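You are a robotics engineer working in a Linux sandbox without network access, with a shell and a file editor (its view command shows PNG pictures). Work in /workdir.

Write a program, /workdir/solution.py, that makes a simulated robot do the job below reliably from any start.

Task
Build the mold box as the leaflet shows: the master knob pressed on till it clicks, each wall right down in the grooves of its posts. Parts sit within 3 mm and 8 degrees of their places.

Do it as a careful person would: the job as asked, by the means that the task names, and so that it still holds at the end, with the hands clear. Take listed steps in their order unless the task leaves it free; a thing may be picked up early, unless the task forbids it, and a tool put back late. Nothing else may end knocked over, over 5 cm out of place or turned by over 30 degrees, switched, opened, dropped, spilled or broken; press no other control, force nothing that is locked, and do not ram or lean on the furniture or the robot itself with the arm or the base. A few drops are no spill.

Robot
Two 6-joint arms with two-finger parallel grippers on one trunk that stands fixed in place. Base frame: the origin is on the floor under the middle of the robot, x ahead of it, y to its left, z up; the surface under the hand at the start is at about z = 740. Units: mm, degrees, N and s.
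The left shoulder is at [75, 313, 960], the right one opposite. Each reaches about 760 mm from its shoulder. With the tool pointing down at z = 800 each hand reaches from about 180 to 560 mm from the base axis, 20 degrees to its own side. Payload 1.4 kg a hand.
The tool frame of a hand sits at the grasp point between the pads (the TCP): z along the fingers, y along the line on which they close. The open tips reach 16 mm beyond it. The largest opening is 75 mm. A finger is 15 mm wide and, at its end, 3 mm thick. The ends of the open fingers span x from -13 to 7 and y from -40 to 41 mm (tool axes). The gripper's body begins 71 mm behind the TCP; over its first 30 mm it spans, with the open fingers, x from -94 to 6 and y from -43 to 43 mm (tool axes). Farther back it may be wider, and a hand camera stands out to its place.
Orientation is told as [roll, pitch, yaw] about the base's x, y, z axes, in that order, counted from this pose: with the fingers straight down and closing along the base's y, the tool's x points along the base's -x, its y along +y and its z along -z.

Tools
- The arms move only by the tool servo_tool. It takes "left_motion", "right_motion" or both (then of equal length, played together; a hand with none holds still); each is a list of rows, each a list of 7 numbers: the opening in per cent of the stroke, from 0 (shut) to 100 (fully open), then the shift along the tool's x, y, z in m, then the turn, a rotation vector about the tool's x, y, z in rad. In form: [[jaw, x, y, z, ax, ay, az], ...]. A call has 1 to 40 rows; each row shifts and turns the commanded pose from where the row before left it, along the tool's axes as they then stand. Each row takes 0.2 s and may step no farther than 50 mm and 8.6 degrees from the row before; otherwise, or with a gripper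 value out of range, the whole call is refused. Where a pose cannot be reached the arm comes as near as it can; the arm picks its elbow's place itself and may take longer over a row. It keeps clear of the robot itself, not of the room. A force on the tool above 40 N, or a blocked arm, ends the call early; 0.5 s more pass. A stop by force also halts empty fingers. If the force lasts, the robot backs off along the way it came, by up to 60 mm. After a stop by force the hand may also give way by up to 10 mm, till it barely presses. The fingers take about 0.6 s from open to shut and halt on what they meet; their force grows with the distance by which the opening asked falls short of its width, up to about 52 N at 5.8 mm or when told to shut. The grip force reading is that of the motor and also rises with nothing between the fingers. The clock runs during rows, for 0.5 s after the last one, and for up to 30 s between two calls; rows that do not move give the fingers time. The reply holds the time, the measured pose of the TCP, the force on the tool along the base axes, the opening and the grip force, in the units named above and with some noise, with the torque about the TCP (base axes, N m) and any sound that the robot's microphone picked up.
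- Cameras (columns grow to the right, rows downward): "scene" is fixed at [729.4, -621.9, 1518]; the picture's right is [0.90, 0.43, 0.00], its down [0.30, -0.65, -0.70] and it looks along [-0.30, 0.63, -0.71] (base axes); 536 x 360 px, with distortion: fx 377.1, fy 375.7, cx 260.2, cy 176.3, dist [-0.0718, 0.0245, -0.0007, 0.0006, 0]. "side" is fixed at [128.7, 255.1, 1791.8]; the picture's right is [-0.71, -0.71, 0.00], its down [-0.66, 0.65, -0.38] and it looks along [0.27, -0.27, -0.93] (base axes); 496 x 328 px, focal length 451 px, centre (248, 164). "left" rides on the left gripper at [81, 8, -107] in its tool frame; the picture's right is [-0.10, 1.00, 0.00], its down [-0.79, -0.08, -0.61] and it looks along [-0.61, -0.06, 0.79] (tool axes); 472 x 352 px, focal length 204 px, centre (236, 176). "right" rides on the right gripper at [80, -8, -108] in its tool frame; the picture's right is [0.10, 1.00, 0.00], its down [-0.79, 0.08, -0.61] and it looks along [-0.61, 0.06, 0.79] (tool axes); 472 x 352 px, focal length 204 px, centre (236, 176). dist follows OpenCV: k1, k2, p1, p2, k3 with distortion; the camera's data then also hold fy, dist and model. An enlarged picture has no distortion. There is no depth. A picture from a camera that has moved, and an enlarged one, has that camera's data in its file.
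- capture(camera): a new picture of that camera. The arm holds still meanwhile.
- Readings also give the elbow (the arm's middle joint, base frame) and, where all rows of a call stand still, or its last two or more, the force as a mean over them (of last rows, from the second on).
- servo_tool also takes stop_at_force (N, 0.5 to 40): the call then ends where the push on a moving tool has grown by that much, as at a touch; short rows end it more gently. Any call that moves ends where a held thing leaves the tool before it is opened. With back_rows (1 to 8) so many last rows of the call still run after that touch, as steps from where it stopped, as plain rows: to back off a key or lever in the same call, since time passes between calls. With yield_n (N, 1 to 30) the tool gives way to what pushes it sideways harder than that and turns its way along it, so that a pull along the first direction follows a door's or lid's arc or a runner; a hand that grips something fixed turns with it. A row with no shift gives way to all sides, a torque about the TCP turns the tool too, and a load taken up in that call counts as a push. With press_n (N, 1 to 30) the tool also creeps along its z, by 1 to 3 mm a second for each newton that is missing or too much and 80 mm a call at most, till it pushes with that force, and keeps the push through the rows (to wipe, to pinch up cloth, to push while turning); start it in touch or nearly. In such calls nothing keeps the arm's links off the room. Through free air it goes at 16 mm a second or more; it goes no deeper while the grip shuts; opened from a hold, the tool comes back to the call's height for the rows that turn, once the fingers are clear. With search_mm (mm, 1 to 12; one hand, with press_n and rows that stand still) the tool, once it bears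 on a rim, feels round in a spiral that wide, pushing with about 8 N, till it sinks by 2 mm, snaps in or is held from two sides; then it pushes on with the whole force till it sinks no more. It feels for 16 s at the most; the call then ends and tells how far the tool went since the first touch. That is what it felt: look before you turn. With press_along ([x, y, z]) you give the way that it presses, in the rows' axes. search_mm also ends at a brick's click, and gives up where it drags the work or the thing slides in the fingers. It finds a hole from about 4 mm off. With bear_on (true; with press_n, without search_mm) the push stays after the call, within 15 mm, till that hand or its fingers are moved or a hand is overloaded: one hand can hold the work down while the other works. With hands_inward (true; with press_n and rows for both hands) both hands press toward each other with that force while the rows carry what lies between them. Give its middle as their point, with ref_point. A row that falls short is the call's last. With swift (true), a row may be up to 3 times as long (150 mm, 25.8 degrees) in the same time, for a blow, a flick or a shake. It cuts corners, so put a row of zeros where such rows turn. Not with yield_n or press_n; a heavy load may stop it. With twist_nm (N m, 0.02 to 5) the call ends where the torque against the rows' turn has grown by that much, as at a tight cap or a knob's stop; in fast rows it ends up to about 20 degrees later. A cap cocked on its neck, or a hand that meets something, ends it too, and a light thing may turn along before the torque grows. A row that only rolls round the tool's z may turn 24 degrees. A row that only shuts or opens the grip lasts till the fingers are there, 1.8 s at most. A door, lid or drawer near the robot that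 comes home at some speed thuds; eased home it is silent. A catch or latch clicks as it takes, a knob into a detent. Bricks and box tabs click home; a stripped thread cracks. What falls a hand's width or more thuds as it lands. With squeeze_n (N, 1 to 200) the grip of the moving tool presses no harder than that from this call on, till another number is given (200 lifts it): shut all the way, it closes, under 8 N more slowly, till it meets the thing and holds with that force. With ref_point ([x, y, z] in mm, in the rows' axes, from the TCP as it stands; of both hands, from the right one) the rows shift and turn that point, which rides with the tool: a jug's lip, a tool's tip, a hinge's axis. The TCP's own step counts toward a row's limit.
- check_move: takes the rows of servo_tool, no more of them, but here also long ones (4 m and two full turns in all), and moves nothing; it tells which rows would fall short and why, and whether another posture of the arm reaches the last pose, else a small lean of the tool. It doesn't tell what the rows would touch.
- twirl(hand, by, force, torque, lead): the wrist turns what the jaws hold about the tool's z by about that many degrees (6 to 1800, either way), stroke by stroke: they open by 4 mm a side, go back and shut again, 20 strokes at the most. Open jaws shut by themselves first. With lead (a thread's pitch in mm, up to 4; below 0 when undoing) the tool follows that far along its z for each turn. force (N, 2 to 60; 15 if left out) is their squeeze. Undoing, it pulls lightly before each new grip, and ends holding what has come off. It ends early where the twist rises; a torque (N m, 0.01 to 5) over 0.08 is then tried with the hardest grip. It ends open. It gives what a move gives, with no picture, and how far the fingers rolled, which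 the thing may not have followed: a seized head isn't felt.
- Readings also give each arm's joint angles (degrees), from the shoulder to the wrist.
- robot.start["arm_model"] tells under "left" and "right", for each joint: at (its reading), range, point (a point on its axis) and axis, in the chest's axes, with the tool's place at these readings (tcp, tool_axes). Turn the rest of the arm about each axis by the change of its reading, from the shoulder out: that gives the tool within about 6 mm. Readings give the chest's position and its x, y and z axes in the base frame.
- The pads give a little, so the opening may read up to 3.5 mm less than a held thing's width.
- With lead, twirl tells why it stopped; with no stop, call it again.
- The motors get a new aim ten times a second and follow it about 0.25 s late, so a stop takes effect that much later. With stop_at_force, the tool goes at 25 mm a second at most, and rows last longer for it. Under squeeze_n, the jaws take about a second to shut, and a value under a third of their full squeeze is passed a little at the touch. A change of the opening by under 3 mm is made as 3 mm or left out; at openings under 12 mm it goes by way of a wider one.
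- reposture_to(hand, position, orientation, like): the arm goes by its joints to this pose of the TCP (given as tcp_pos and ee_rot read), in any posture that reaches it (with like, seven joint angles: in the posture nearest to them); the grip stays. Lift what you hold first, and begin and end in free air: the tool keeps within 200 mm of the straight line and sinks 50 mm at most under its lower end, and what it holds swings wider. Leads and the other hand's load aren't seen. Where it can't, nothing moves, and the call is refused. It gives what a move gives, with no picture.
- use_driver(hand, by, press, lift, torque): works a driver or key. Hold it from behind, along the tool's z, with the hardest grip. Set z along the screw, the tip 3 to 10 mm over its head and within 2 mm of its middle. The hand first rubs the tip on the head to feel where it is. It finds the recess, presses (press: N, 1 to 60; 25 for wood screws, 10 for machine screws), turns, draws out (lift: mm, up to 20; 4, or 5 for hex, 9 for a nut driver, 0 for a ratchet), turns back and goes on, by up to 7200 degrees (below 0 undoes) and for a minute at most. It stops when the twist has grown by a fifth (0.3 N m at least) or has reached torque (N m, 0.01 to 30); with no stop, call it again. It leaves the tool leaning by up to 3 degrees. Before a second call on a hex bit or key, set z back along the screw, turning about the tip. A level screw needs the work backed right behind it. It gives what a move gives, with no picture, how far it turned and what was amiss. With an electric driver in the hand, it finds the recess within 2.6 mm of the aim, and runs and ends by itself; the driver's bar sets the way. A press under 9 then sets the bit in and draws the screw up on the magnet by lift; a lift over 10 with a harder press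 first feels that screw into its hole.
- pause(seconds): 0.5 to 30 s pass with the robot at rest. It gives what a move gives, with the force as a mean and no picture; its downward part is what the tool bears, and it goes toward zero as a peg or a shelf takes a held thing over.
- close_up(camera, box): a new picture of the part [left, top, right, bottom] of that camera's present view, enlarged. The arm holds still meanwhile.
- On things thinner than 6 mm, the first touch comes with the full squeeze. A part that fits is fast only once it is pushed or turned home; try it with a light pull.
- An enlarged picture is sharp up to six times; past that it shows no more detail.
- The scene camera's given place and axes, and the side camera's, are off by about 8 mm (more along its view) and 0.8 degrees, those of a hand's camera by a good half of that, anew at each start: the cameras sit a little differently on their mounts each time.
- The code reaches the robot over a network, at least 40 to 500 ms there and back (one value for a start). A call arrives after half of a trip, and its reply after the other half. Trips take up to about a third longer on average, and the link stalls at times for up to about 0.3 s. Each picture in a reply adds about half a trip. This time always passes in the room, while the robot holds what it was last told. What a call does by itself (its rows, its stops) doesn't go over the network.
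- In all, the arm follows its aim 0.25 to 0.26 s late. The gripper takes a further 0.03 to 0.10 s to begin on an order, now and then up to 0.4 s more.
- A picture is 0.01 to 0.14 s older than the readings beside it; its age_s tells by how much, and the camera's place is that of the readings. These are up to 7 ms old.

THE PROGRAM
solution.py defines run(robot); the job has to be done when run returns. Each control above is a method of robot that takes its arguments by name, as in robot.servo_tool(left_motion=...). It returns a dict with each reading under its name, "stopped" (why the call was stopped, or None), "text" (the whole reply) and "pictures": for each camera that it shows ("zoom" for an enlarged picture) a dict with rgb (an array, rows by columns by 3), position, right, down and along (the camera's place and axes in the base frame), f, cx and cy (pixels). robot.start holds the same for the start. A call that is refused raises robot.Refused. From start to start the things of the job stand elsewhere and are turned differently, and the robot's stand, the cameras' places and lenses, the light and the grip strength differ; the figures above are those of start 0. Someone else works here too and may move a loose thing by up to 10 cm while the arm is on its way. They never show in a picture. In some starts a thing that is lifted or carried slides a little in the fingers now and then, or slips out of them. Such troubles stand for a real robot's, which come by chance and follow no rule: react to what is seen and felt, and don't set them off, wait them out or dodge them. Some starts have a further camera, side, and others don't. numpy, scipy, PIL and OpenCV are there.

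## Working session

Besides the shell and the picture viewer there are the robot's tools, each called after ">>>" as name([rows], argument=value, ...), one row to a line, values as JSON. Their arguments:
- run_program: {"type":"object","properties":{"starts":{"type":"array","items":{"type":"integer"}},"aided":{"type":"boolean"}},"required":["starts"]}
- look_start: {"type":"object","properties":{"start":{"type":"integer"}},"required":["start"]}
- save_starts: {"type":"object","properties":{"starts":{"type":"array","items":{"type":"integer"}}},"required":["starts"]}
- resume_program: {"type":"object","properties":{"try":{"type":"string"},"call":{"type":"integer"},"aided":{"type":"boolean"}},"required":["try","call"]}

Start 0 reads:
time: 0.0
left_tcp_pos: [240.8, 486.1, 1020.9]
left_ee_rot: [0.7, -0.1, 0.2]
left_contact_force: [-0.4, -0.3, -0.1]
left_ft_torque: [0.03, 0.0, -0.01]
left_gripper_width: 75.0
left_grasp_force: 0.0
left_joint angles: [-39.3, 4.4, 0.0, 90.7, 84.4, 90.4, -39.2]
left_elbow: [91.1, 324.9, 1223.1]
right_tcp_pos: [281.1, -434.9, 963.0]
right_ee_rot: [-0.5, -0.3, -0.1]
right_contact_force: [0.3, 0.7, -0.5]
right_ft_torque: [0.0, 0.0, 0.03]
right_gripper_width: 75.0
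right_grasp_force: 0.2
right_joint angles: [-26.8, 5.2, 0.0, 103.0, 71.3, 90.3, -26.7]
right_elbow: [99.0, -319.8, 1223.0]
chest position: [0.2, 0.0, 960.0]
chest axes: [[1.0, 0.0004, 0.0], [-0.0004, 1.0, 0.0], [0.0, 0.0, 1.0]]
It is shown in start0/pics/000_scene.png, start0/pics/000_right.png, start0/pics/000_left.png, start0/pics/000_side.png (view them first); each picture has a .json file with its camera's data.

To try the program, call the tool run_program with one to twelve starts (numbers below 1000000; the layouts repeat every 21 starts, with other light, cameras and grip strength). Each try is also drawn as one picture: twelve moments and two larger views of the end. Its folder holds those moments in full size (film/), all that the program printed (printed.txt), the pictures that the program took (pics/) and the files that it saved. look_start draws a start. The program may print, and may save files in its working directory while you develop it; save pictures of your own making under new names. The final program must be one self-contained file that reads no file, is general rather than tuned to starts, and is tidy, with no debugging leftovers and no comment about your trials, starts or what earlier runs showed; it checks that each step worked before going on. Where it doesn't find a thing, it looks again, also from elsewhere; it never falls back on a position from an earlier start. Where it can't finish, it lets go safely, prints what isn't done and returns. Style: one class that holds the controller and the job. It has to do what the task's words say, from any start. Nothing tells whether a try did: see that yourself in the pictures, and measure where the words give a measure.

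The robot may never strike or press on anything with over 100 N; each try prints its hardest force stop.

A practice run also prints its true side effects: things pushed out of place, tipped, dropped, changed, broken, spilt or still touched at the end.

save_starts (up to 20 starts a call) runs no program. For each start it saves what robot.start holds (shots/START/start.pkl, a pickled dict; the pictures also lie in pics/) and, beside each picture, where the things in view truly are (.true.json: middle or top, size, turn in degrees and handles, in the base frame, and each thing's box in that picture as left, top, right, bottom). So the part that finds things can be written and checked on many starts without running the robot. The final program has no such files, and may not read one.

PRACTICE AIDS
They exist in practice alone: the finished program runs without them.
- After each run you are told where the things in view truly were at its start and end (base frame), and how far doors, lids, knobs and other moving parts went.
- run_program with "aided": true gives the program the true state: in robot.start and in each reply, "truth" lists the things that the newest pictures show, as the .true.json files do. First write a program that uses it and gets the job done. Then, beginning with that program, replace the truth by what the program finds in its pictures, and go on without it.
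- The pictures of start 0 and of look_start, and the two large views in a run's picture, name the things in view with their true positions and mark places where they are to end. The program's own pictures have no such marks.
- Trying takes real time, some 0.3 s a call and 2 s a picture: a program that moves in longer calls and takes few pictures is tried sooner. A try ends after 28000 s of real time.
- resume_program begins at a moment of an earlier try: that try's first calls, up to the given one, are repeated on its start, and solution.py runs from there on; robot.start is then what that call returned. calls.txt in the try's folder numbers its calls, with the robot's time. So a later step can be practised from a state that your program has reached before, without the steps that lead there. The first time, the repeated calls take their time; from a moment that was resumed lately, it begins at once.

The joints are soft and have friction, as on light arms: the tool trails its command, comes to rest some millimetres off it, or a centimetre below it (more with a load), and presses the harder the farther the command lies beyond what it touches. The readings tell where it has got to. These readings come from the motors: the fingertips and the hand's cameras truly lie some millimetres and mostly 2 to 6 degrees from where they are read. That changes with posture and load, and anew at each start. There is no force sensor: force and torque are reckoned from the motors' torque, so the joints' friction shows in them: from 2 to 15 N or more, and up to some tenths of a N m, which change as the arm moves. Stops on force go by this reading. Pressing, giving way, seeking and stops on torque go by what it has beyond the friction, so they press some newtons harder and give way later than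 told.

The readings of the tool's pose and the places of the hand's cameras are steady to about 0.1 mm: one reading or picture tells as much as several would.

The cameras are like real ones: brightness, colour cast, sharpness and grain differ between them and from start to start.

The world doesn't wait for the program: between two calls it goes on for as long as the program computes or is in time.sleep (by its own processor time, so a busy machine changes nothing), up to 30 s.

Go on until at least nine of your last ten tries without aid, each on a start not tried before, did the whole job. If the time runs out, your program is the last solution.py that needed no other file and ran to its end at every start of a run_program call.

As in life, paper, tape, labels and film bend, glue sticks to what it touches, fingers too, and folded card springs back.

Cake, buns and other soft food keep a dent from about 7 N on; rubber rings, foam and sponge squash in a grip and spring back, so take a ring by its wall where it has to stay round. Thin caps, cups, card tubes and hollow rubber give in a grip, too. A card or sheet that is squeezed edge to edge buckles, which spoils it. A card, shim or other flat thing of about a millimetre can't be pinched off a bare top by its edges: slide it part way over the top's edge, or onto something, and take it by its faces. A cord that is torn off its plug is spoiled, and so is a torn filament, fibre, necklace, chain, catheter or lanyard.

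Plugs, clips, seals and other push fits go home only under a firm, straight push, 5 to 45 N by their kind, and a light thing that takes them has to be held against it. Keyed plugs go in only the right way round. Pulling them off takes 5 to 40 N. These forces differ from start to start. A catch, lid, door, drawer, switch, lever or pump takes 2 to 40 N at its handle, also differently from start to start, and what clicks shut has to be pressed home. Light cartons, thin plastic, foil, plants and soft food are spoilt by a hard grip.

```bash
cd /workdir; ls -laR . | head -50; for f in start0/pics/*.json; do echo $f; cat $f; echo; done; nproc; free -g; python3 -V
```

```text
.:
total 16
drwxr-xr-x  4 agent agent 4096 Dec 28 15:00 .
drwxr-xr-x 22 root  root  4096 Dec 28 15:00 ..
drwxr-xr-x  2 agent agent 4096 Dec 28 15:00 pics
drwxr-xr-x  3 agent agent 4096 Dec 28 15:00 start0

./pics:
total 8
drwxr-xr-x 2 agent agent 4096 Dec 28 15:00 .
drwxr-xr-x 4 agent agent 4096 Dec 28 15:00 ..

./start0:
total 12
drwxr-xr-x 3 agent agent 4096 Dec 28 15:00 .
drwxr-xr-x 4 agent agent 4096 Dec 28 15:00 ..
drwxr-xr-x 2 agent agent 4096 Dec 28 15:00 pics

./start0/pics:
total 936
drwxr-xr-x 2 agent agent   4096 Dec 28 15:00 .
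drwxr-xr-x 3 agent agent   4096 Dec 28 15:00 ..
-rw-r--r-- 1 agent agent    196 Jan  1  1970 000_left.json
-rw-r--r-- 1 agent agent 236154 Jan  1  1970 000_left.png
-rw-r--r-- 1 agent agent    196 Jan  1  1970 000_right.json
-rw-r--r-- 1 agent agent 198274 Jan  1  1970 000_right.png
-rw-r--r-- 1 agent agent    274 Jan  1  1970 000_scene.json
-rw-r--r-- 1 agent agent 269617 Jan  1  1970 000_scene.png
-rw-r--r-- 1 agent agent    197 Jan  1  1970 000_side.json
-rw-r--r-- 1 agent agent 224274 Jan  1  1970 000_side.png
start0/pics/000_left.json
{"position": [160.1, 491.3, 1128.2], "right": [0.0963, 0.9952, 0.0141], "down": [0.7855, -0.0846, 0.6131], "along": [0.6114, -0.048, -0.7899], "f": 203.9, "cx": 236.0, "cy": 176.0, "age_s": 0.037}
start0/pics/000_right.json
{"position": [200.7, -441.1, 1070.8], "right": [-0.0944, 0.9955, -0.0078], "down": [0.7837, 0.0792, 0.616], "along": [0.6139, 0.052, -0.7877], "f": 203.9, "cx": 236.0, "cy": 176.0, "age_s": 0.036}
start0/pics/000_scene.json
{"position": [729.4, -621.9, 1518.0], "right": [0.9048, 0.4258, 0.0], "down": [0.3038, -0.6455, -0.7007], "along": [-0.2984, 0.634, -0.7134], "f": 377.1, "cx": 260.2, "cy": 176.3, "fy": 375.7, "dist": [-0.0718, 0.0245, -0.0007, 0.0006, 0], "model": "radial", "age_s": 0.032}
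start0/pics/000_side.json
{"position": [128.7, 255.1, 1791.8], "right": [-0.7054, -0.7088, 0.0], "down": [-0.6569, 0.6537, -0.3758], "along": [0.2664, -0.2651, -0.9267], "f": 450.6, "cx": 248.0, "cy": 164.0, "age_s": 0.053}
2
               total        used        free      shared  buff/cache   available
Mem:               3           0           3           0           0           3
Swap:              0           0           0
Python 3.13.15
```

View /workdir/start0/pics/000_scene.png

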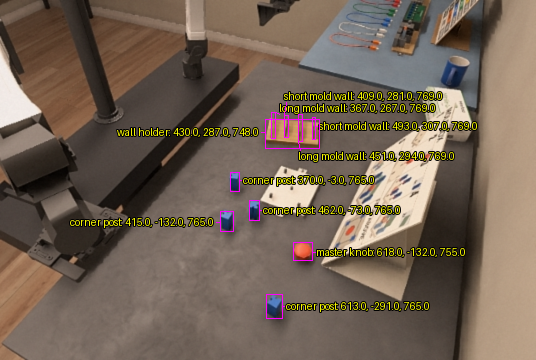

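View /workdir/start0/pics/000_right.png

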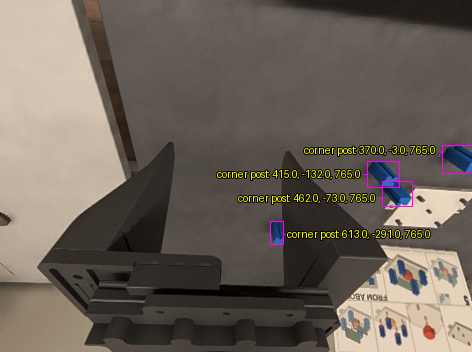

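View /workdir/start0/pics/000_left.png

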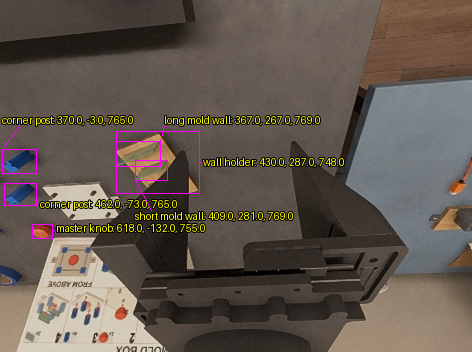

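View /workdir/start0/pics/000_side.png

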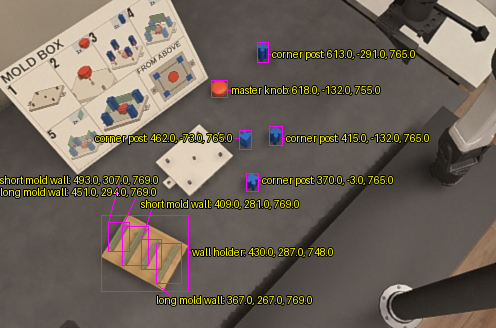

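>>> save_starts(starts=[0,1,2,3,4,5,6,7,8,9,10,11,12,13,14,15,16,17,18,19])

```text
shots/0: start.pkl, pics/000_scene.true.json, pics/000_right.true.json, pics/000_left.true.json, pics/000_side.true.json
shots/1: start.pkl, pics/000_scene.true.json, pics/000_right.true.json, pics/000_left.true.json, pics/000_side.true.json
shots/2: start.pkl, pics/000_scene.true.json, pics/000_right.true.json, pics/000_left.true.json, pics/000_side.true.json
shots/3: start.pkl, pics/000_scene.true.json, pics/000_right.true.json, pics/000_left.true.json, pics/000_side.true.json
shots/4: start.pkl, pics/000_scene.true.json, pics/000_right.true.json, pics/000_left.true.json, pics/000_side.true.json
shots/5: start.pkl, pics/000_scene.true.json, pics/000_right.true.json, pics/000_left.true.json, pics/000_side.true.json
shots/6: start.pkl, pics/000_scene.true.json, pics/000_right.true.json, pics/000_left.true.json, pics/000_side.true.json
shots/7: start.pkl, pics/000_scene.true.json, pics/000_right.true.json, pics/000_left.true.json, pics/000_side.true.json
shots/8: start.pkl, pics/000_scene.true.json, pics/000_right.true.json, pics/000_left.true.json, pics/000_side.true.json
shots/9: start.pkl, pics/000_scene.true.json, pics/000_right.true.json, pics/000_left.true.json, pics/000_side.true.json
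shots/10: start.pkl, pics/000_scene.true.json, pics/000_right.true.json, pics/000_left.true.json, pics/000_side.true.json
shots/11: start.pkl, pics/000_scene.true.json, pics/000_right.true.json, pics/000_left.true.json, pics/000_side.true.json
shots/12: start.pkl, pics/000_scene.true.json, pics/000_right.true.json, pics/000_left.true.json, pics/000_side.true.json
shots/13: start.pkl, pics/000_scene.true.json, pics/000_right.true.json, pics/000_left.true.json, pics/000_side.true.json
shots/14: start.pkl, pics/000_scene.true.json, pics/000_right.true.json, pics/000_left.true.json, pics/000_side.true.json
shots/15: start.pkl, pics/000_scene.true.json, pics/000_right.true.json, pics/000_left.true.json, pics/000_side.true.json
shots/16: start.pkl, pics/000_scene.true.json, pics/000_right.true.json, pics/000_left.true.json, pics/000_side.true.json
shots/17: start.pkl, pics/000_scene.true.json, pics/000_right.true.json, pics/000_left.true.json, pics/000_side.true.json
shots/18: start.pkl, pics/000_scene.true.json, pics/000_right.true.json, pics/000_left.true.json, pics/000_side.true.json
shots/19: start.pkl, pics/000_scene.true.json, pics/000_right.true.json, pics/000_left.true.json, pics/000_side.true.json
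```

```bash
cd /workdir; cat > solution.py <<'EOF'
import pickle
def run(robot):
    s = robot.start
    print({k:(v if k!='pictures' else list(v)) for k,v in s.items()})
    print([m for m in dir(robot) if not m.startswith('_')])
    r = robot.close_up(camera='side', box=[0,0,220,180])
    print(r['text'])
    print({k:(v if k!='rgb' else v.shape) for k,v in r['pictures']['zoom'].items()})
    r = robot.close_up(camera='side', box=[0,40,110,120])
    r = robot.close_up(camera='side', box=[70,0,180,80])
    r = robot.close_up(camera='side', box=[30,80,160,170])
    r = robot.close_up(camera='side', box=[120,40,220,120])
    r = robot.close_up(camera='side', box=[150,115,250,205])
    r = robot.close_up(camera='side', box=[95,205,205,295])
    r = robot.close_up(camera='side', box=[225,115,305,195])
    r = robot.close_up(camera='scene', box=[250,150,340,225])
    r = robot.close_up(camera='scene', box=[250,100,340,160])
    r = robot.close_up(camera='scene', box=[200,165,290,240])
    r = robot.close_up(camera='scene', box=[250,235,340,325])
EOF
```

```text
(no output)
```

>>> run_program(starts=[0], aided=true)

```text
start 0: the program ran to its end; ended at 8 s after 12 calls; force stops 0; side effects: none; picture: runs/002_start0/film.png
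truly, at the start (base frame, mm): corner post middle [370.0, -3.0, 765.0], turned 109.0 degrees; corner post middle [462.0, -73.0, 765.0], turned -79.0 degrees; corner post middle [415.0, -132.0, 765.0], turned 91.0 degrees; corner post middle [613.0, -291.0, 765.0], turned 82.0 degrees; long mold wall middle [367.0, 267.0, 769.0], turned -72.0 degrees; short mold wall middle [409.0, 281.0, 769.0], turned -72.0 degrees; long mold wall middle [451.0, 294.0, 769.0], turned -72.0 degrees; short mold wall middle [493.0, 307.0, 769.0], turned -72.0 degrees; master knob middle [618.0, -132.0, 755.0], turned 66.0 degrees; wall holder middle [430.0, 287.0, 748.0], turned -72.0 degrees
truly, at the end (base frame, mm): corner post middle [370.0, -3.0, 765.0], turned 109.0 degrees; corner post middle [462.0, -73.0, 765.0], turned -79.0 degrees; corner post middle [415.0, -132.0, 765.0], turned 91.0 degrees; corner post middle [613.0, -291.0, 765.0], turned 82.0 degrees; long mold wall middle [367.0, 267.0, 769.0], turned -72.0 degrees; short mold wall middle [409.0, 281.0, 769.0], turned -72.0 degrees; long mold wall middle [451.0, 294.0, 769.0], turned -72.0 degrees; short mold wall middle [493.0, 307.0, 769.0], turned -72.0 degrees; master knob middle [618.0, -132.0, 755.0], turned 66.0 degrees; wall holder middle [430.0, 287.0, 748.0], turned -72.0 degrees
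name': 'short mold wall', 'centre': [409.0, 281.0, 769.0], 'size': [66.0, 4.0, 50.0], 'yaw': -72.0, 'tilt': 0, 'foot_top_z': [744.0, 794.0]}, {'name': 'long mold wall', 'centre': [451.0, 294.0, 769.0], 'size': [90.0, 4.0, 50.0], 'yaw': -72.0, 'tilt': 0, 'foot_top_z': [744.0, 794.0]}, {'name': 'short mold wall', 'centre': [493.0, 307.0, 769.0], 'size': [66.0, 4.0, 50.0], 'yaw': -72.0, 'tilt': 0, 'foot_top_z': [744.0, 794.0]}, {'name': 'master knob', 'centre': [618.0, -132.0, 755.0], 'size': [42.0, 42.0, 30.0], 'yaw': 66.0, 'tilt': 0, 'foot_top_z': [740.0, 770.0]}, {'name': 'wall holder', 'centre': [430.0, 287.0, 748.0], 'size': [112.0, 164.0, 16.0], 'yaw': -72.0, 'tilt': 0, 'foot_top_z': [740.0, 756.0]}], 'pictures': ['scene', 'right', 'left', 'side'], 'arm_model': {'left': {'at': [-39.35, 4.39, 0.0, 90.69, 84.4, 90.45, -39.21], 'range': [[-148.0, 173.0], [-88.0, 118.0], [0.0, 0.0], [2.0, 175.0], [-88.0, 88.0], [2.0, 178.0], [-118.0, 118.0]], 'point': [[60.0, 300.0, -40.9], [75.5, 312.7, 0.0], [75.5, 312.7, 0.0], [91.1, 325.5, 263.2], [283.9, 483.5, 301.3], [315.0, 509.0, 227.7], [284.5, 484.4, 192.0]], 'axis': [[0.0, 0.0, -1.0], [-0.634, 0.7733, 0.0], [0.0, 0.0, 0.0], [-0.634, 0.7733, 0.0], [-0.634, 0.7733, 0.0], [0.7733, 0.634, 0.0092], [-0.0021, -0.0119, 0.9999]], 'slides': [False, False, False, False, False, False, False], 'tcp': [240.8, 485.9, 60.9], 'tool_axes': [[-1.0, -0.0024, -0.0022], [-0.0024, 0.9999, 0.0119], [0.0021, 0.0119, -0.9999]]}, 'right': {'at': [-26.83, 5.18, 0.0, 103.02, 71.3, 90.34, -26.73], 'range': [[-148.0, 173.0], [-88.0, 118.0], [0.0, 0.0], [2.0, 175.0], [-88.0, 88.0], [2.0, 178.0], [-118.0, 118.0]], 'point': [[60.0, -300.0, -40.9], [77.9, -309.0, 0.0], [77.9, -309.0, 0.0], [99.1, -319.8, 262.9], [323.5, -433.3, 243.4], [359.3, -451.4, 169.7],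 [324.3, -433.9, 134.1]], 'axis': [[0.0, 0.0, 1.0], [0.4514, 0.8923, 0.0], [0.0, 0.0, 0.0], [0.4514, 0.8923, 0.0], [0.4514, 0.8923, 0.0], [-0.8923, 0.4514, -0.0087], [0.005, -0.0092, -0.9999]], 'slides': [False, False, False, False, False, False, False], 'tcp': [280.9, -435.1, 2.9], 'tool_axes': [[-1.0, 0.0018, -0.0051], [0.0019, 1.0, -0.0092], [0.005, -0.0092, -0.9999]]}}}
['Refused', 'start']
1.82 times; it has an f, cx and cy of its own
{'position': array([ 128.7,  255.1, 1791.8]), 'right': array([-0.7054, -0.7088,  0.    ]), 'down': array([-0.6569,  0.6537, -0.3758]), 'along': array([ 0.2664, -0.2651, -0.9267]), 'f': 821.1, 'cx': 451.9, 'cy': 298.8, 'age_s': 0.034, 'rgb': (328, 496, 3)}
```

```bash
cd /workdir; ls runs/* runs/*/pics; cat runs/002_start0/printed.txt | head -c 6000; echo; cat runs/002_start0/calls.txt; cat shots/0/pics/000_scene.true.json; ls shots/*/pics | head -40
```

```text
runs/002_start0:
calls.txt
film
film.png
pics
printed.txt
solution.py

runs/002_start0/pics:
000_left.json
000_left.png
000_right.json
000_right.png
000_scene.json
000_scene.png
000_side.json
000_side.png
001_zoom.json
001_zoom.png
002_zoom.json
002_zoom.png
003_zoom.json
003_zoom.png
004_zoom.json
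004_zoom.png
005_zoom.json
005_zoom.png
006_zoom.json
006_zoom.png
007_zoom.json
007_zoom.png
008_zoom.json
008_zoom.png
009_zoom.json
009_zoom.png
011_zoom.json
011_zoom.png
012_zoom.json
012_zoom.png
013_zoom.json
013_zoom.png
{'stopped': None, 'text': 'time: 0.0\nleft_tcp_pos: [240.8, 486.1, 1020.9]\nleft_ee_rot: [0.7, -0.1, 0.2]\nleft_contact_force: [-0.4, -0.3, -0.1]\nleft_ft_torque: [0.03, 0.0, -0.01]\nleft_gripper_width: 75.0\nleft_grasp_force: 0.0\nleft_joint angles: [-39.3, 4.4, 0.0, 90.7, 84.4, 90.4, -39.2]\nleft_elbow: [91.1, 324.9, 1223.1]\nright_tcp_pos: [281.1, -434.9, 963.0]\nright_ee_rot: [-0.5, -0.3, -0.1]\nright_contact_force: [0.3, 0.7, -0.5]\nright_ft_torque: [0.0, 0.0, 0.03]\nright_gripper_width: 75.0\nright_grasp_force: 0.2\nright_joint angles: [-26.8, 5.2, 0.0, 103.0, 71.3, 90.3, -26.7]\nright_elbow: [99.0, -319.8, 1223.0]\nchest position: [0.2, 0.0, 960.0]\nchest axes: [[1.0, 0.0004, 0.0], [-0.0004, 1.0, 0.0], [0.0, 0.0, 1.0]]', 'time': 0.0, 'left_tcp_pos': [240.8, 486.1, 1020.9], 'left_ee_rot': [0.7, -0.1, 0.2], 'left_contact_force': [-0.4, -0.3, -0.1], 'left_ft_torque': [0.03, 0.0, -0.01], 'left_gripper_width': 75.0, 'left_grasp_force': 0.0, 'left_joint angles': [-39.3, 4.4, 0.0, 90.7, 84.4, 90.4, -39.2], 'left_elbow': [91.1, 324.9, 1223.1], 'right_tcp_pos': [281.1, -434.9, 963.0], 'right_ee_rot': [-0.5, -0.3, -0.1], 'right_contact_force': [0.3, 0.7, -0.5], 'right_ft_torque': [0.0, 0.0, 0.03], 'right_gripper_width': 75.0, 'right_grasp_force': 0.2, 'right_joint angles': [-26.8, 5.2, 0.0, 103.0, 71.3, 90.3, -26.7], 'right_elbow': [99.0, -319.8, 1223.0], 'chest position': [0.2, 0.0, 960.0], 'chest axes': [[1.0, 0.0004, 0.0], [-0.0004, 1.0, 0.0], [0.0, 0.0, 1.0]], 'truth': [{'name': 'corner post', 'centre': [370.0, -3.0, 765.0], 'size': [22.0, 22.0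, 50.0], 'yaw': 109.0, 'tilt': 0, 'foot_top_z': [740.0, 790.0]}, {'name': 'corner post', 'centre': [462.0, -73.0, 765.0], 'size': [22.0, 22.0, 50.0], 'yaw': -79.0, 'tilt': 0, 'foot_top_z': [740.0, 790.0]}, {'name': 'corner post', 'centre': [415.0, -132.0, 765.0], 'size': [22.0, 22.0, 50.0], 'yaw': 91.0, 'tilt': 0, 'foot_top_z': [740.0, 790.0]}, {'name': 'corner post', 'centre': [613.0, -291.0, 765.0], 'size': [22.0, 22.0, 50.0], 'yaw': 82.0, 'tilt': 0, 'foot_top_z': [740.0, 790.0]}, {'name': 'long mold wall', 'centre': [367.0, 267.0, 769.0], 'size': [90.0, 4.0, 50.0], 'yaw': -72.0, 'tilt': 0, 'foot_top_z': [744.0, 794.0]}, {'name': 'short mold wall', 'centre': [409.0, 281.0, 769.0], 'size': [66.0, 4.0, 50.0], 'yaw': -72.0, 'tilt': 0, 'foot_top_z': [744.0, 794.0]}, {'name': 'long mold wall', 'centre': [451.0, 294.0, 769.0], 'size': [90.0, 4.0, 50.0], 'yaw': -72.0, 'tilt': 0, 'foot_top_z': [744.0, 794.0]}, {'name': 'short mold wall', 'centre': [493.0, 307.0, 769.0], 'size': [66.0, 4.0, 50.0], 'yaw': -72.0, 'tilt': 0, 'foot_top_z': [744.0, 794.0]}, {'name': 'master knob', 'centre': [618.0, -132.0, 755.0], 'size': [42.0, 42.0, 30.0], 'yaw': 66.0, 'tilt': 0, 'foot_top_z': [740.0, 770.0]}, {'name': 'wall holder', 'centre': [430.0, 287.0, 748.0], 'size': [112.0, 164.0, 16.0], 'yaw': -72.0, 'tilt': 0, 'foot_top_z': [740.0, 756.0]}], 'pictures': ['scene', 'right', 'left', 'side'], 'arm_model': {'left': {'at': [-39.35, 4.39, 0.0, 90.69, 84.4, 90.45, -39.21], 'range': [[-148.0, 173.0], [-88.0, 118.0], [0.0, 0.0], [2.0, 175.0], [-88.0, 88.0], [2.0, 178.0], [-118.0, 118.0]], 'point': [[60.0, 300.0, -40.9], [75.5, 312.7, 0.0], [75.5, 312.7, 0.0], [91.1, 325.5, 263.2], [283.9, 483.5, 301.3], [315.0, 509.0, 227.7], [284.5, 484.4, 192.0]], 'axis': [[0.0, 0.0, -1.0], [-0.634, 0.7733, 0.0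], [0.0, 0.0, 0.0], [-0.634, 0.7733, 0.0], [-0.634, 0.7733, 0.0], [0.7733, 0.634, 0.0092], [-0.0021, -0.0119, 0.9999]], 'slides': [False, False, False, False, False, False, False], 'tcp': [240.8, 485.9, 60.9], 'tool_axes': [[-1.0, -0.0024, -0.0022], [-0.0024, 0.9999, 0.0119], [0.0021, 0.0119, -0.9999]]}, 'right': {'at': [-26.83, 5.18, 0.0, 103.02, 71.3, 90.34, -26.73], 'range': [[-148.0, 173.0], [-88.0, 118.0], [0.0, 0.0], [2.0, 175.0], [-88.0, 88.0], [2.0, 178.0], [-118.0, 118.0]], 'point': [[60.0, -300.0, -40.9], [77.9, -309.0, 0.0], [77.9, -309.0, 0.0], [99.1, -319.8, 262.9], [323.5, -433.3, 243.4], [359.3, -451.4, 169.7], [324.3, -433.9, 134.1]], 'axis': [[0.0, 0.0, 1.0], [0.4514, 0.8923, 0.0], [0.0, 0.0, 0.0], [0.4514, 0.8923, 0.0], [0.4514, 0.8923, 0.0], [-0.8923, 0.4514, -0.0087], [0.005, -0.0092, -0.9999]], 'slides': [False, False, False, False, False, False, False], 'tcp': [280.9, -435.1, 2.9], 'tool_axes': [[-1.0, 0.0018, -0.0051], [0.0019, 1.0, -0.0092], [0.005, -0.0092, -0.9999]]}}}
['Refused', 'start']
1.82 times; it has an f, cx and cy of its own
{'position': array([ 128.7,  255.1, 1791.8]), 'right': array([-0.7054, -0.7088,  0.    ]), 'down': array([-0.6569,  0.6537, -0.3758]), 'along': array([ 0.2664, -0.2651, -0.9267]), 'f': 821.1, 'cx': 451.9, 'cy': 298.8, 'age_s': 0.034, 'rgb': (328, 496, 3)}

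1 0.3 s close_up
2 0.9 s close_up
3 1.6 s close_up
4 2.2 s close_up
5 2.8 s close_up
6 3.4 s close_up
7 4.0 s close_up
8 4.6 s close_up
9 5.3 s close_up
10 5.9 s close_up
11 6.5 s close_up
12 7.2 s close_up
{"time_s": 0.0, "things": [{"name": "corner post", "centre": [370.0, -3.0, 765.0], "size": [22.0, 22.0, 50.0], "yaw": 109.0, "tilt": 0, "foot_top_z": [740.0, 790.0], "box": [230, 172, 239, 191]}, {"name": "corner post", "centre": [462.0, -73.0, 765.0], "size": [22.0, 22.0, 50.0], "yaw": -79.0, "tilt": 0, "foot_top_z": [740.0, 790.0], "box": [249, 200, 259, 220]}, {"name": "corner post", "centre": [415.0, -132.0, 765.0], "size": [22.0, 22.0, 50.0], "yaw": 91.0, "tilt": 0, "foot_top_z": [740.0, 790.0], "box": [220, 211, 233, 231]}, {"name": "corner post", "centre": [613.0, -291.0, 765.0], "size": [22.0, 22.0, 50.0], "yaw": 82.0, "tilt": 0, "foot_top_z": [740.0, 790.0], "box": [266, 294, 282, 318]}, {"name": "long mold wall", "centre": [367.0, 267.0, 769.0], "size": [90.0, 4.0, 50.0], "yaw": -72.0, "tilt": 0, "foot_top_z": [744.0, 794.0], "box": [271, 112, 275, 138]}, {"name": "short mold wall", "centre": [409.0, 281.0, 769.0], "size": [66.0, 4.0, 50.0], "yaw": -72.0, "tilt": 0, "foot_top_z": [744.0, 794.0], "box": [284, 115, 288, 137]}, {"name": "long mold wall", "centre": [451.0, 294.0, 769.0], "size": [90.0, 4.0, 50.0], "yaw": -72.0, "tilt": 0, "foot_top_z": [744.0, 794.0], "box": [298, 114, 302, 141]}, {"name": "short mold wall", "centre": [493.0, 307.0, 769.0], "size": [66.0, 4.0, 50.0], "yaw": -72.0, "tilt": 0, "foot_top_z": [744.0, 794.0], "box": [312, 117, 315, 139]}, {"name": "master knob", "centre": [618.0, -132.0, 755.0], "size": [42.0, 42.0, 30.0], "yaw": 66.0, "tilt": 0, "foot_top_z": [740.0, 770.0], "box": [293, 242, 312, 260]}, {"name": "wall holder", "centre":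 [430.0, 287.0, 748.0], "size": [112.0, 164.0, 16.0], "yaw": -72.0, "tilt": 0, "foot_top_z": [740.0, 756.0], "box": [265, 119, 319, 148]}]}shots/0/pics:
000_left.json
000_left.png
000_left.true.json
000_right.json
000_right.png
000_right.true.json
000_scene.json
000_scene.png
000_scene.true.json
000_side.json
000_side.png
000_side.true.json

shots/1/pics:
000_left.json
000_left.png
000_left.true.json
000_right.json
000_right.png
000_right.true.json
000_scene.json
000_scene.png
000_scene.true.json
000_side.json
000_side.png
000_side.true.json

shots/10/pics:
000_left.json
000_left.png
000_left.true.json
000_right.json
000_right.png
000_right.true.json
000_scene.json
000_scene.png
000_scene.true.json
000_side.json
000_side.png
```

```bash
cd /workdir; mkdir -p tmp tools; cat > tools/mont.py <<'EOF'
import sys
from PIL import Image, ImageDraw
def mont(files, out, cols=2, scale=1.0):
    ims=[Image.open(f).convert('RGB') for f in files]
    w=max(i.width for i in ims); h=max(i.height for i in ims)
    w=int(w*scale);h=int(h*scale)
    rows=(len(ims)+cols-1)//cols
    M=Image.new('RGB',(w*cols,h*rows))
    for k,i in enumerate(ims):
        i=i.resize((int(i.width*scale),int(i.height*scale)),Image.LANCZOS)
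        ImageDraw.Draw(i).text((3,3),'/'.join(files[k].split('/')[-3:]),fill=(255,255,0))
        M.paste(i,((k%cols)*w,(k//cols)*h))
    M.save(out)
if __name__=='__main__':
    mont(sys.argv[4:],sys.argv[1],int(sys.argv[2]),float(sys.argv[3]))
EOF
P=runs/002_start0/pics; python3 tools/mont.py tmp/a.png 2 1.6 $P/002_zoom.png $P/003_zoom.png $P/004_zoom.png $P/005_zoom.png;  python3 tools/mont.py tmp/b.png 3 1.2 $P/006_zoom.png $P/007_zoom.png $P/008_zoom.png $P/009_zoom.png $P/011_zoom.png $P/012_zoom.png $P/013_zoom.png $P/001_zoom.png
```

```text
(no output)
```

View /workdir/tmp/a.png

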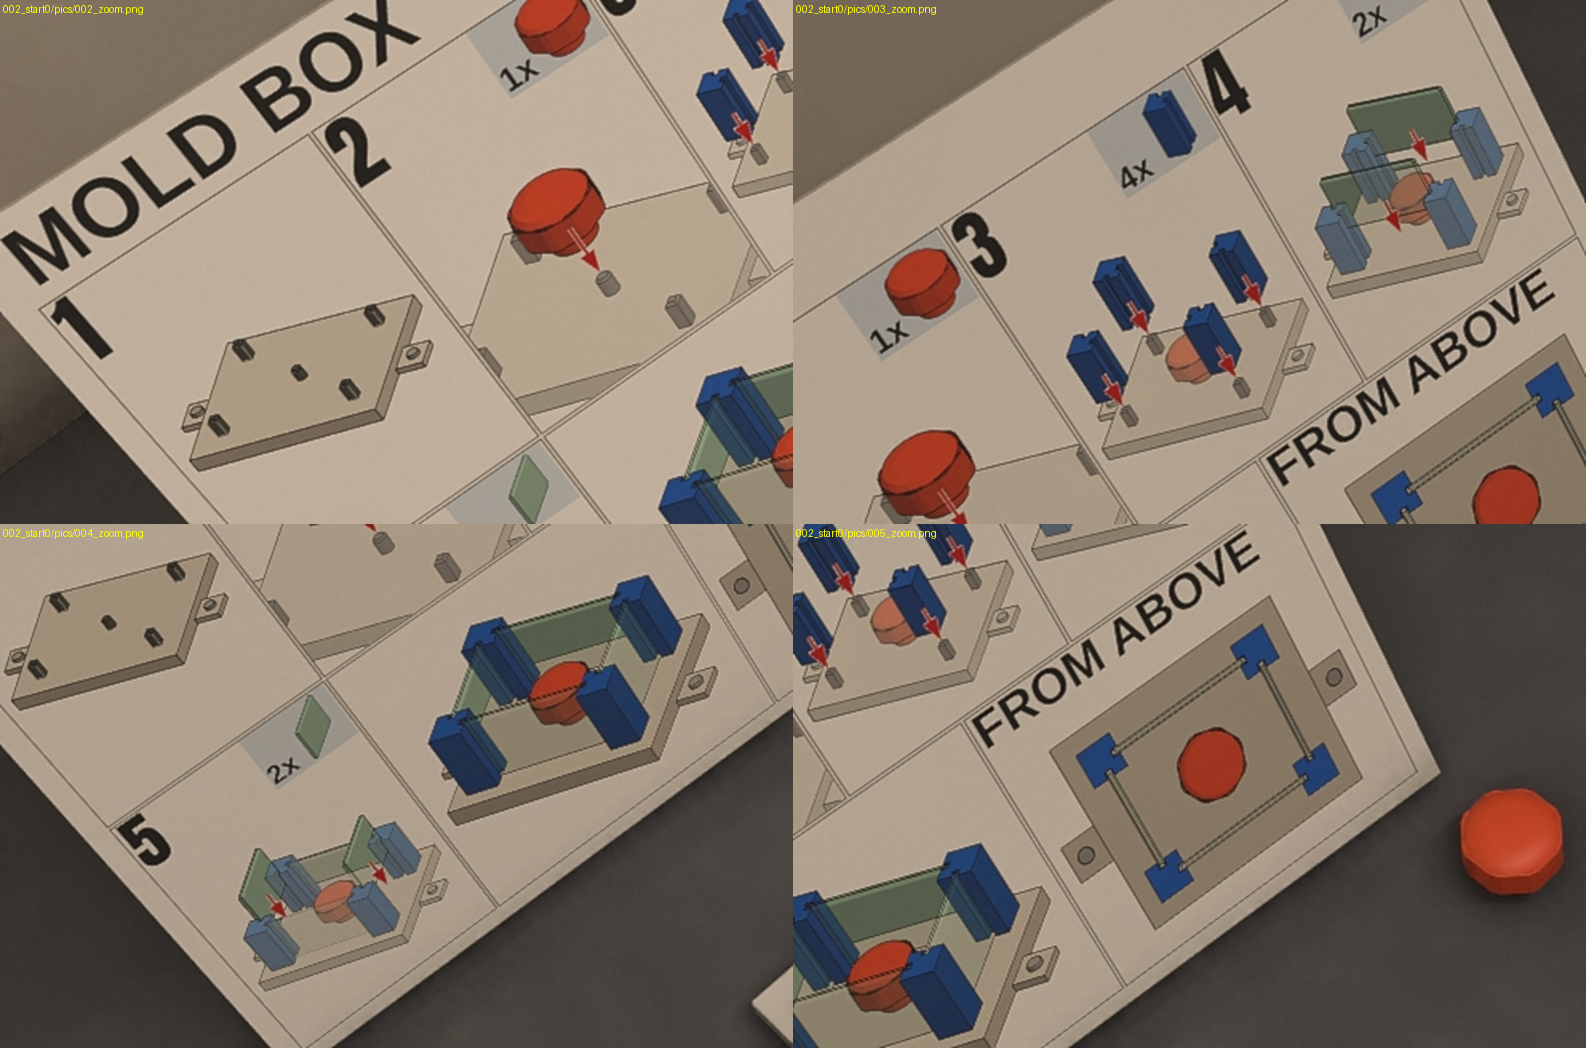

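View /workdir/tmp/b.png

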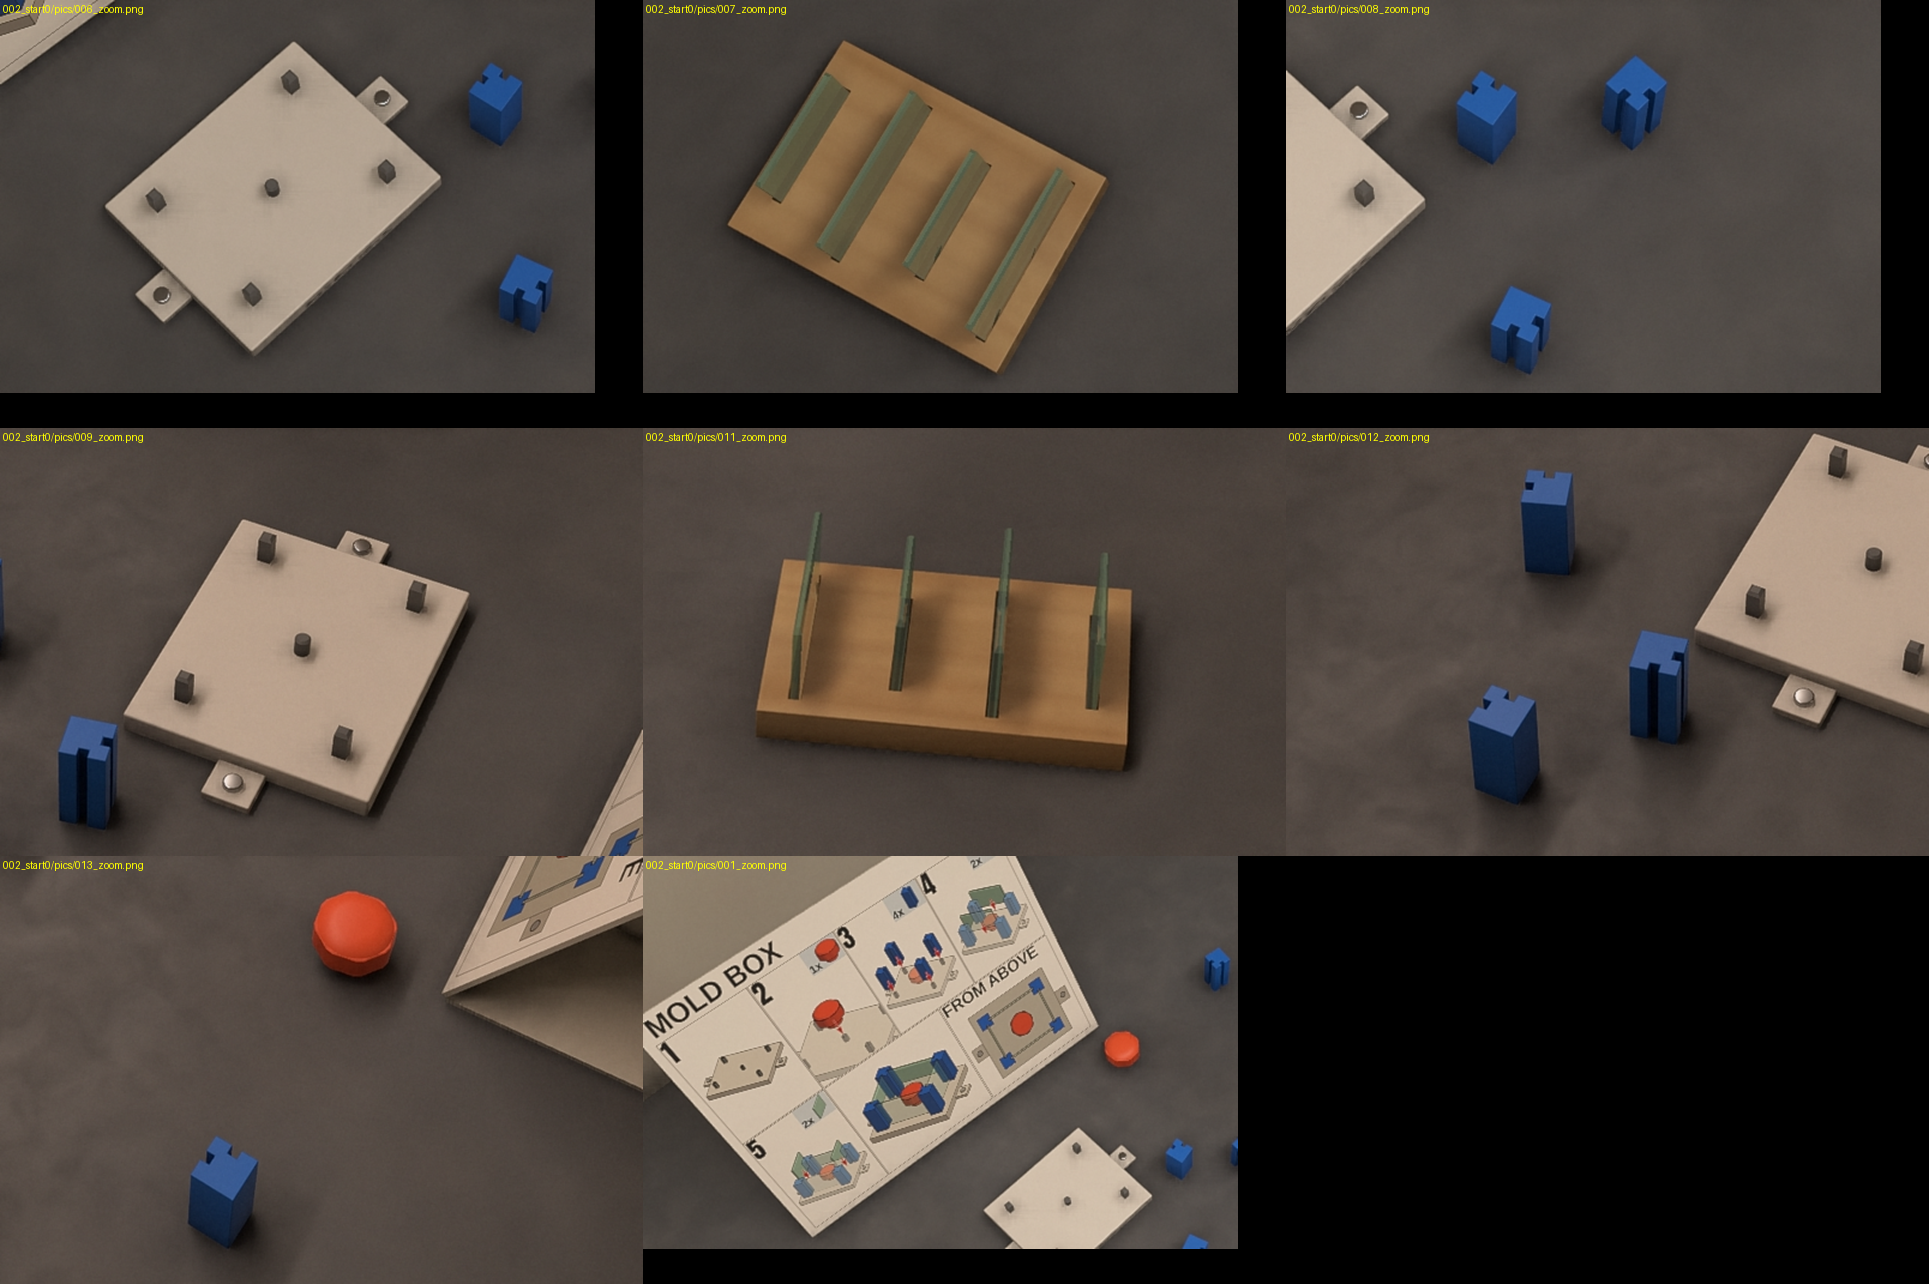

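>>> save_starts(starts=[20,21,22,23,24,25,26,27,28,29,30,31,32,33,34,35,36,37,38,39])

```text
shots/20: start.pkl, pics/000_scene.true.json, pics/000_right.true.json, pics/000_left.true.json, pics/000_side.true.json
shots/21: start.pkl, pics/000_scene.true.json, pics/000_right.true.json, pics/000_left.true.json, pics/000_side.true.json
shots/22: start.pkl, pics/000_scene.true.json, pics/000_right.true.json, pics/000_left.true.json, pics/000_side.true.json
shots/23: start.pkl, pics/000_scene.true.json, pics/000_right.true.json, pics/000_left.true.json, pics/000_side.true.json
shots/24: start.pkl, pics/000_scene.true.json, pics/000_right.true.json, pics/000_left.true.json, pics/000_side.true.json
shots/25: start.pkl, pics/000_scene.true.json, pics/000_right.true.json, pics/000_left.true.json, pics/000_side.true.json
shots/26: start.pkl, pics/000_scene.true.json, pics/000_right.true.json, pics/000_left.true.json, pics/000_side.true.json
shots/27: start.pkl, pics/000_scene.true.json, pics/000_right.true.json, pics/000_left.true.json, pics/000_side.true.json
shots/28: start.pkl, pics/000_scene.true.json, pics/000_right.true.json, pics/000_left.true.json, pics/000_side.true.json
shots/29: start.pkl, pics/000_scene.true.json, pics/000_right.true.json, pics/000_left.true.json, pics/000_side.true.json
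shots/30: start.pkl, pics/000_scene.true.json, pics/000_right.true.json, pics/000_left.true.json, pics/000_side.true.json
shots/31: start.pkl, pics/000_scene.true.json, pics/000_right.true.json, pics/000_left.true.json, pics/000_side.true.json
shots/32: start.pkl, pics/000_scene.true.json, pics/000_right.true.json, pics/000_left.true.json, pics/000_side.true.json
shots/33: start.pkl, pics/000_scene.true.json, pics/000_right.true.json, pics/000_left.true.json, pics/000_side.true.json
shots/34: start.pkl, pics/000_scene.true.json, pics/000_right.true.json, pics/000_left.true.json, pics/000_side.true.json
shots/35: start.pkl, pics/000_scene.true.json, pics/000_right.true.json, pics/000_left.true.json, pics/000_side.true.json
shots/36: start.pkl, pics/000_scene.true.json, pics/000_right.true.json, pics/000_left.true.json, pics/000_side.true.json
shots/37: start.pkl, pics/000_scene.true.json, pics/000_right.true.json, pics/000_left.true.json, pics/000_side.true.json
shots/38: start.pkl, pics/000_scene.true.json, pics/000_right.true.json, pics/000_left.true.json, pics/000_side.true.json
shots/39: start.pkl, pics/000_scene.true.json, pics/000_right.true.json, pics/000_left.true.json, pics/000_side.true.json
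```

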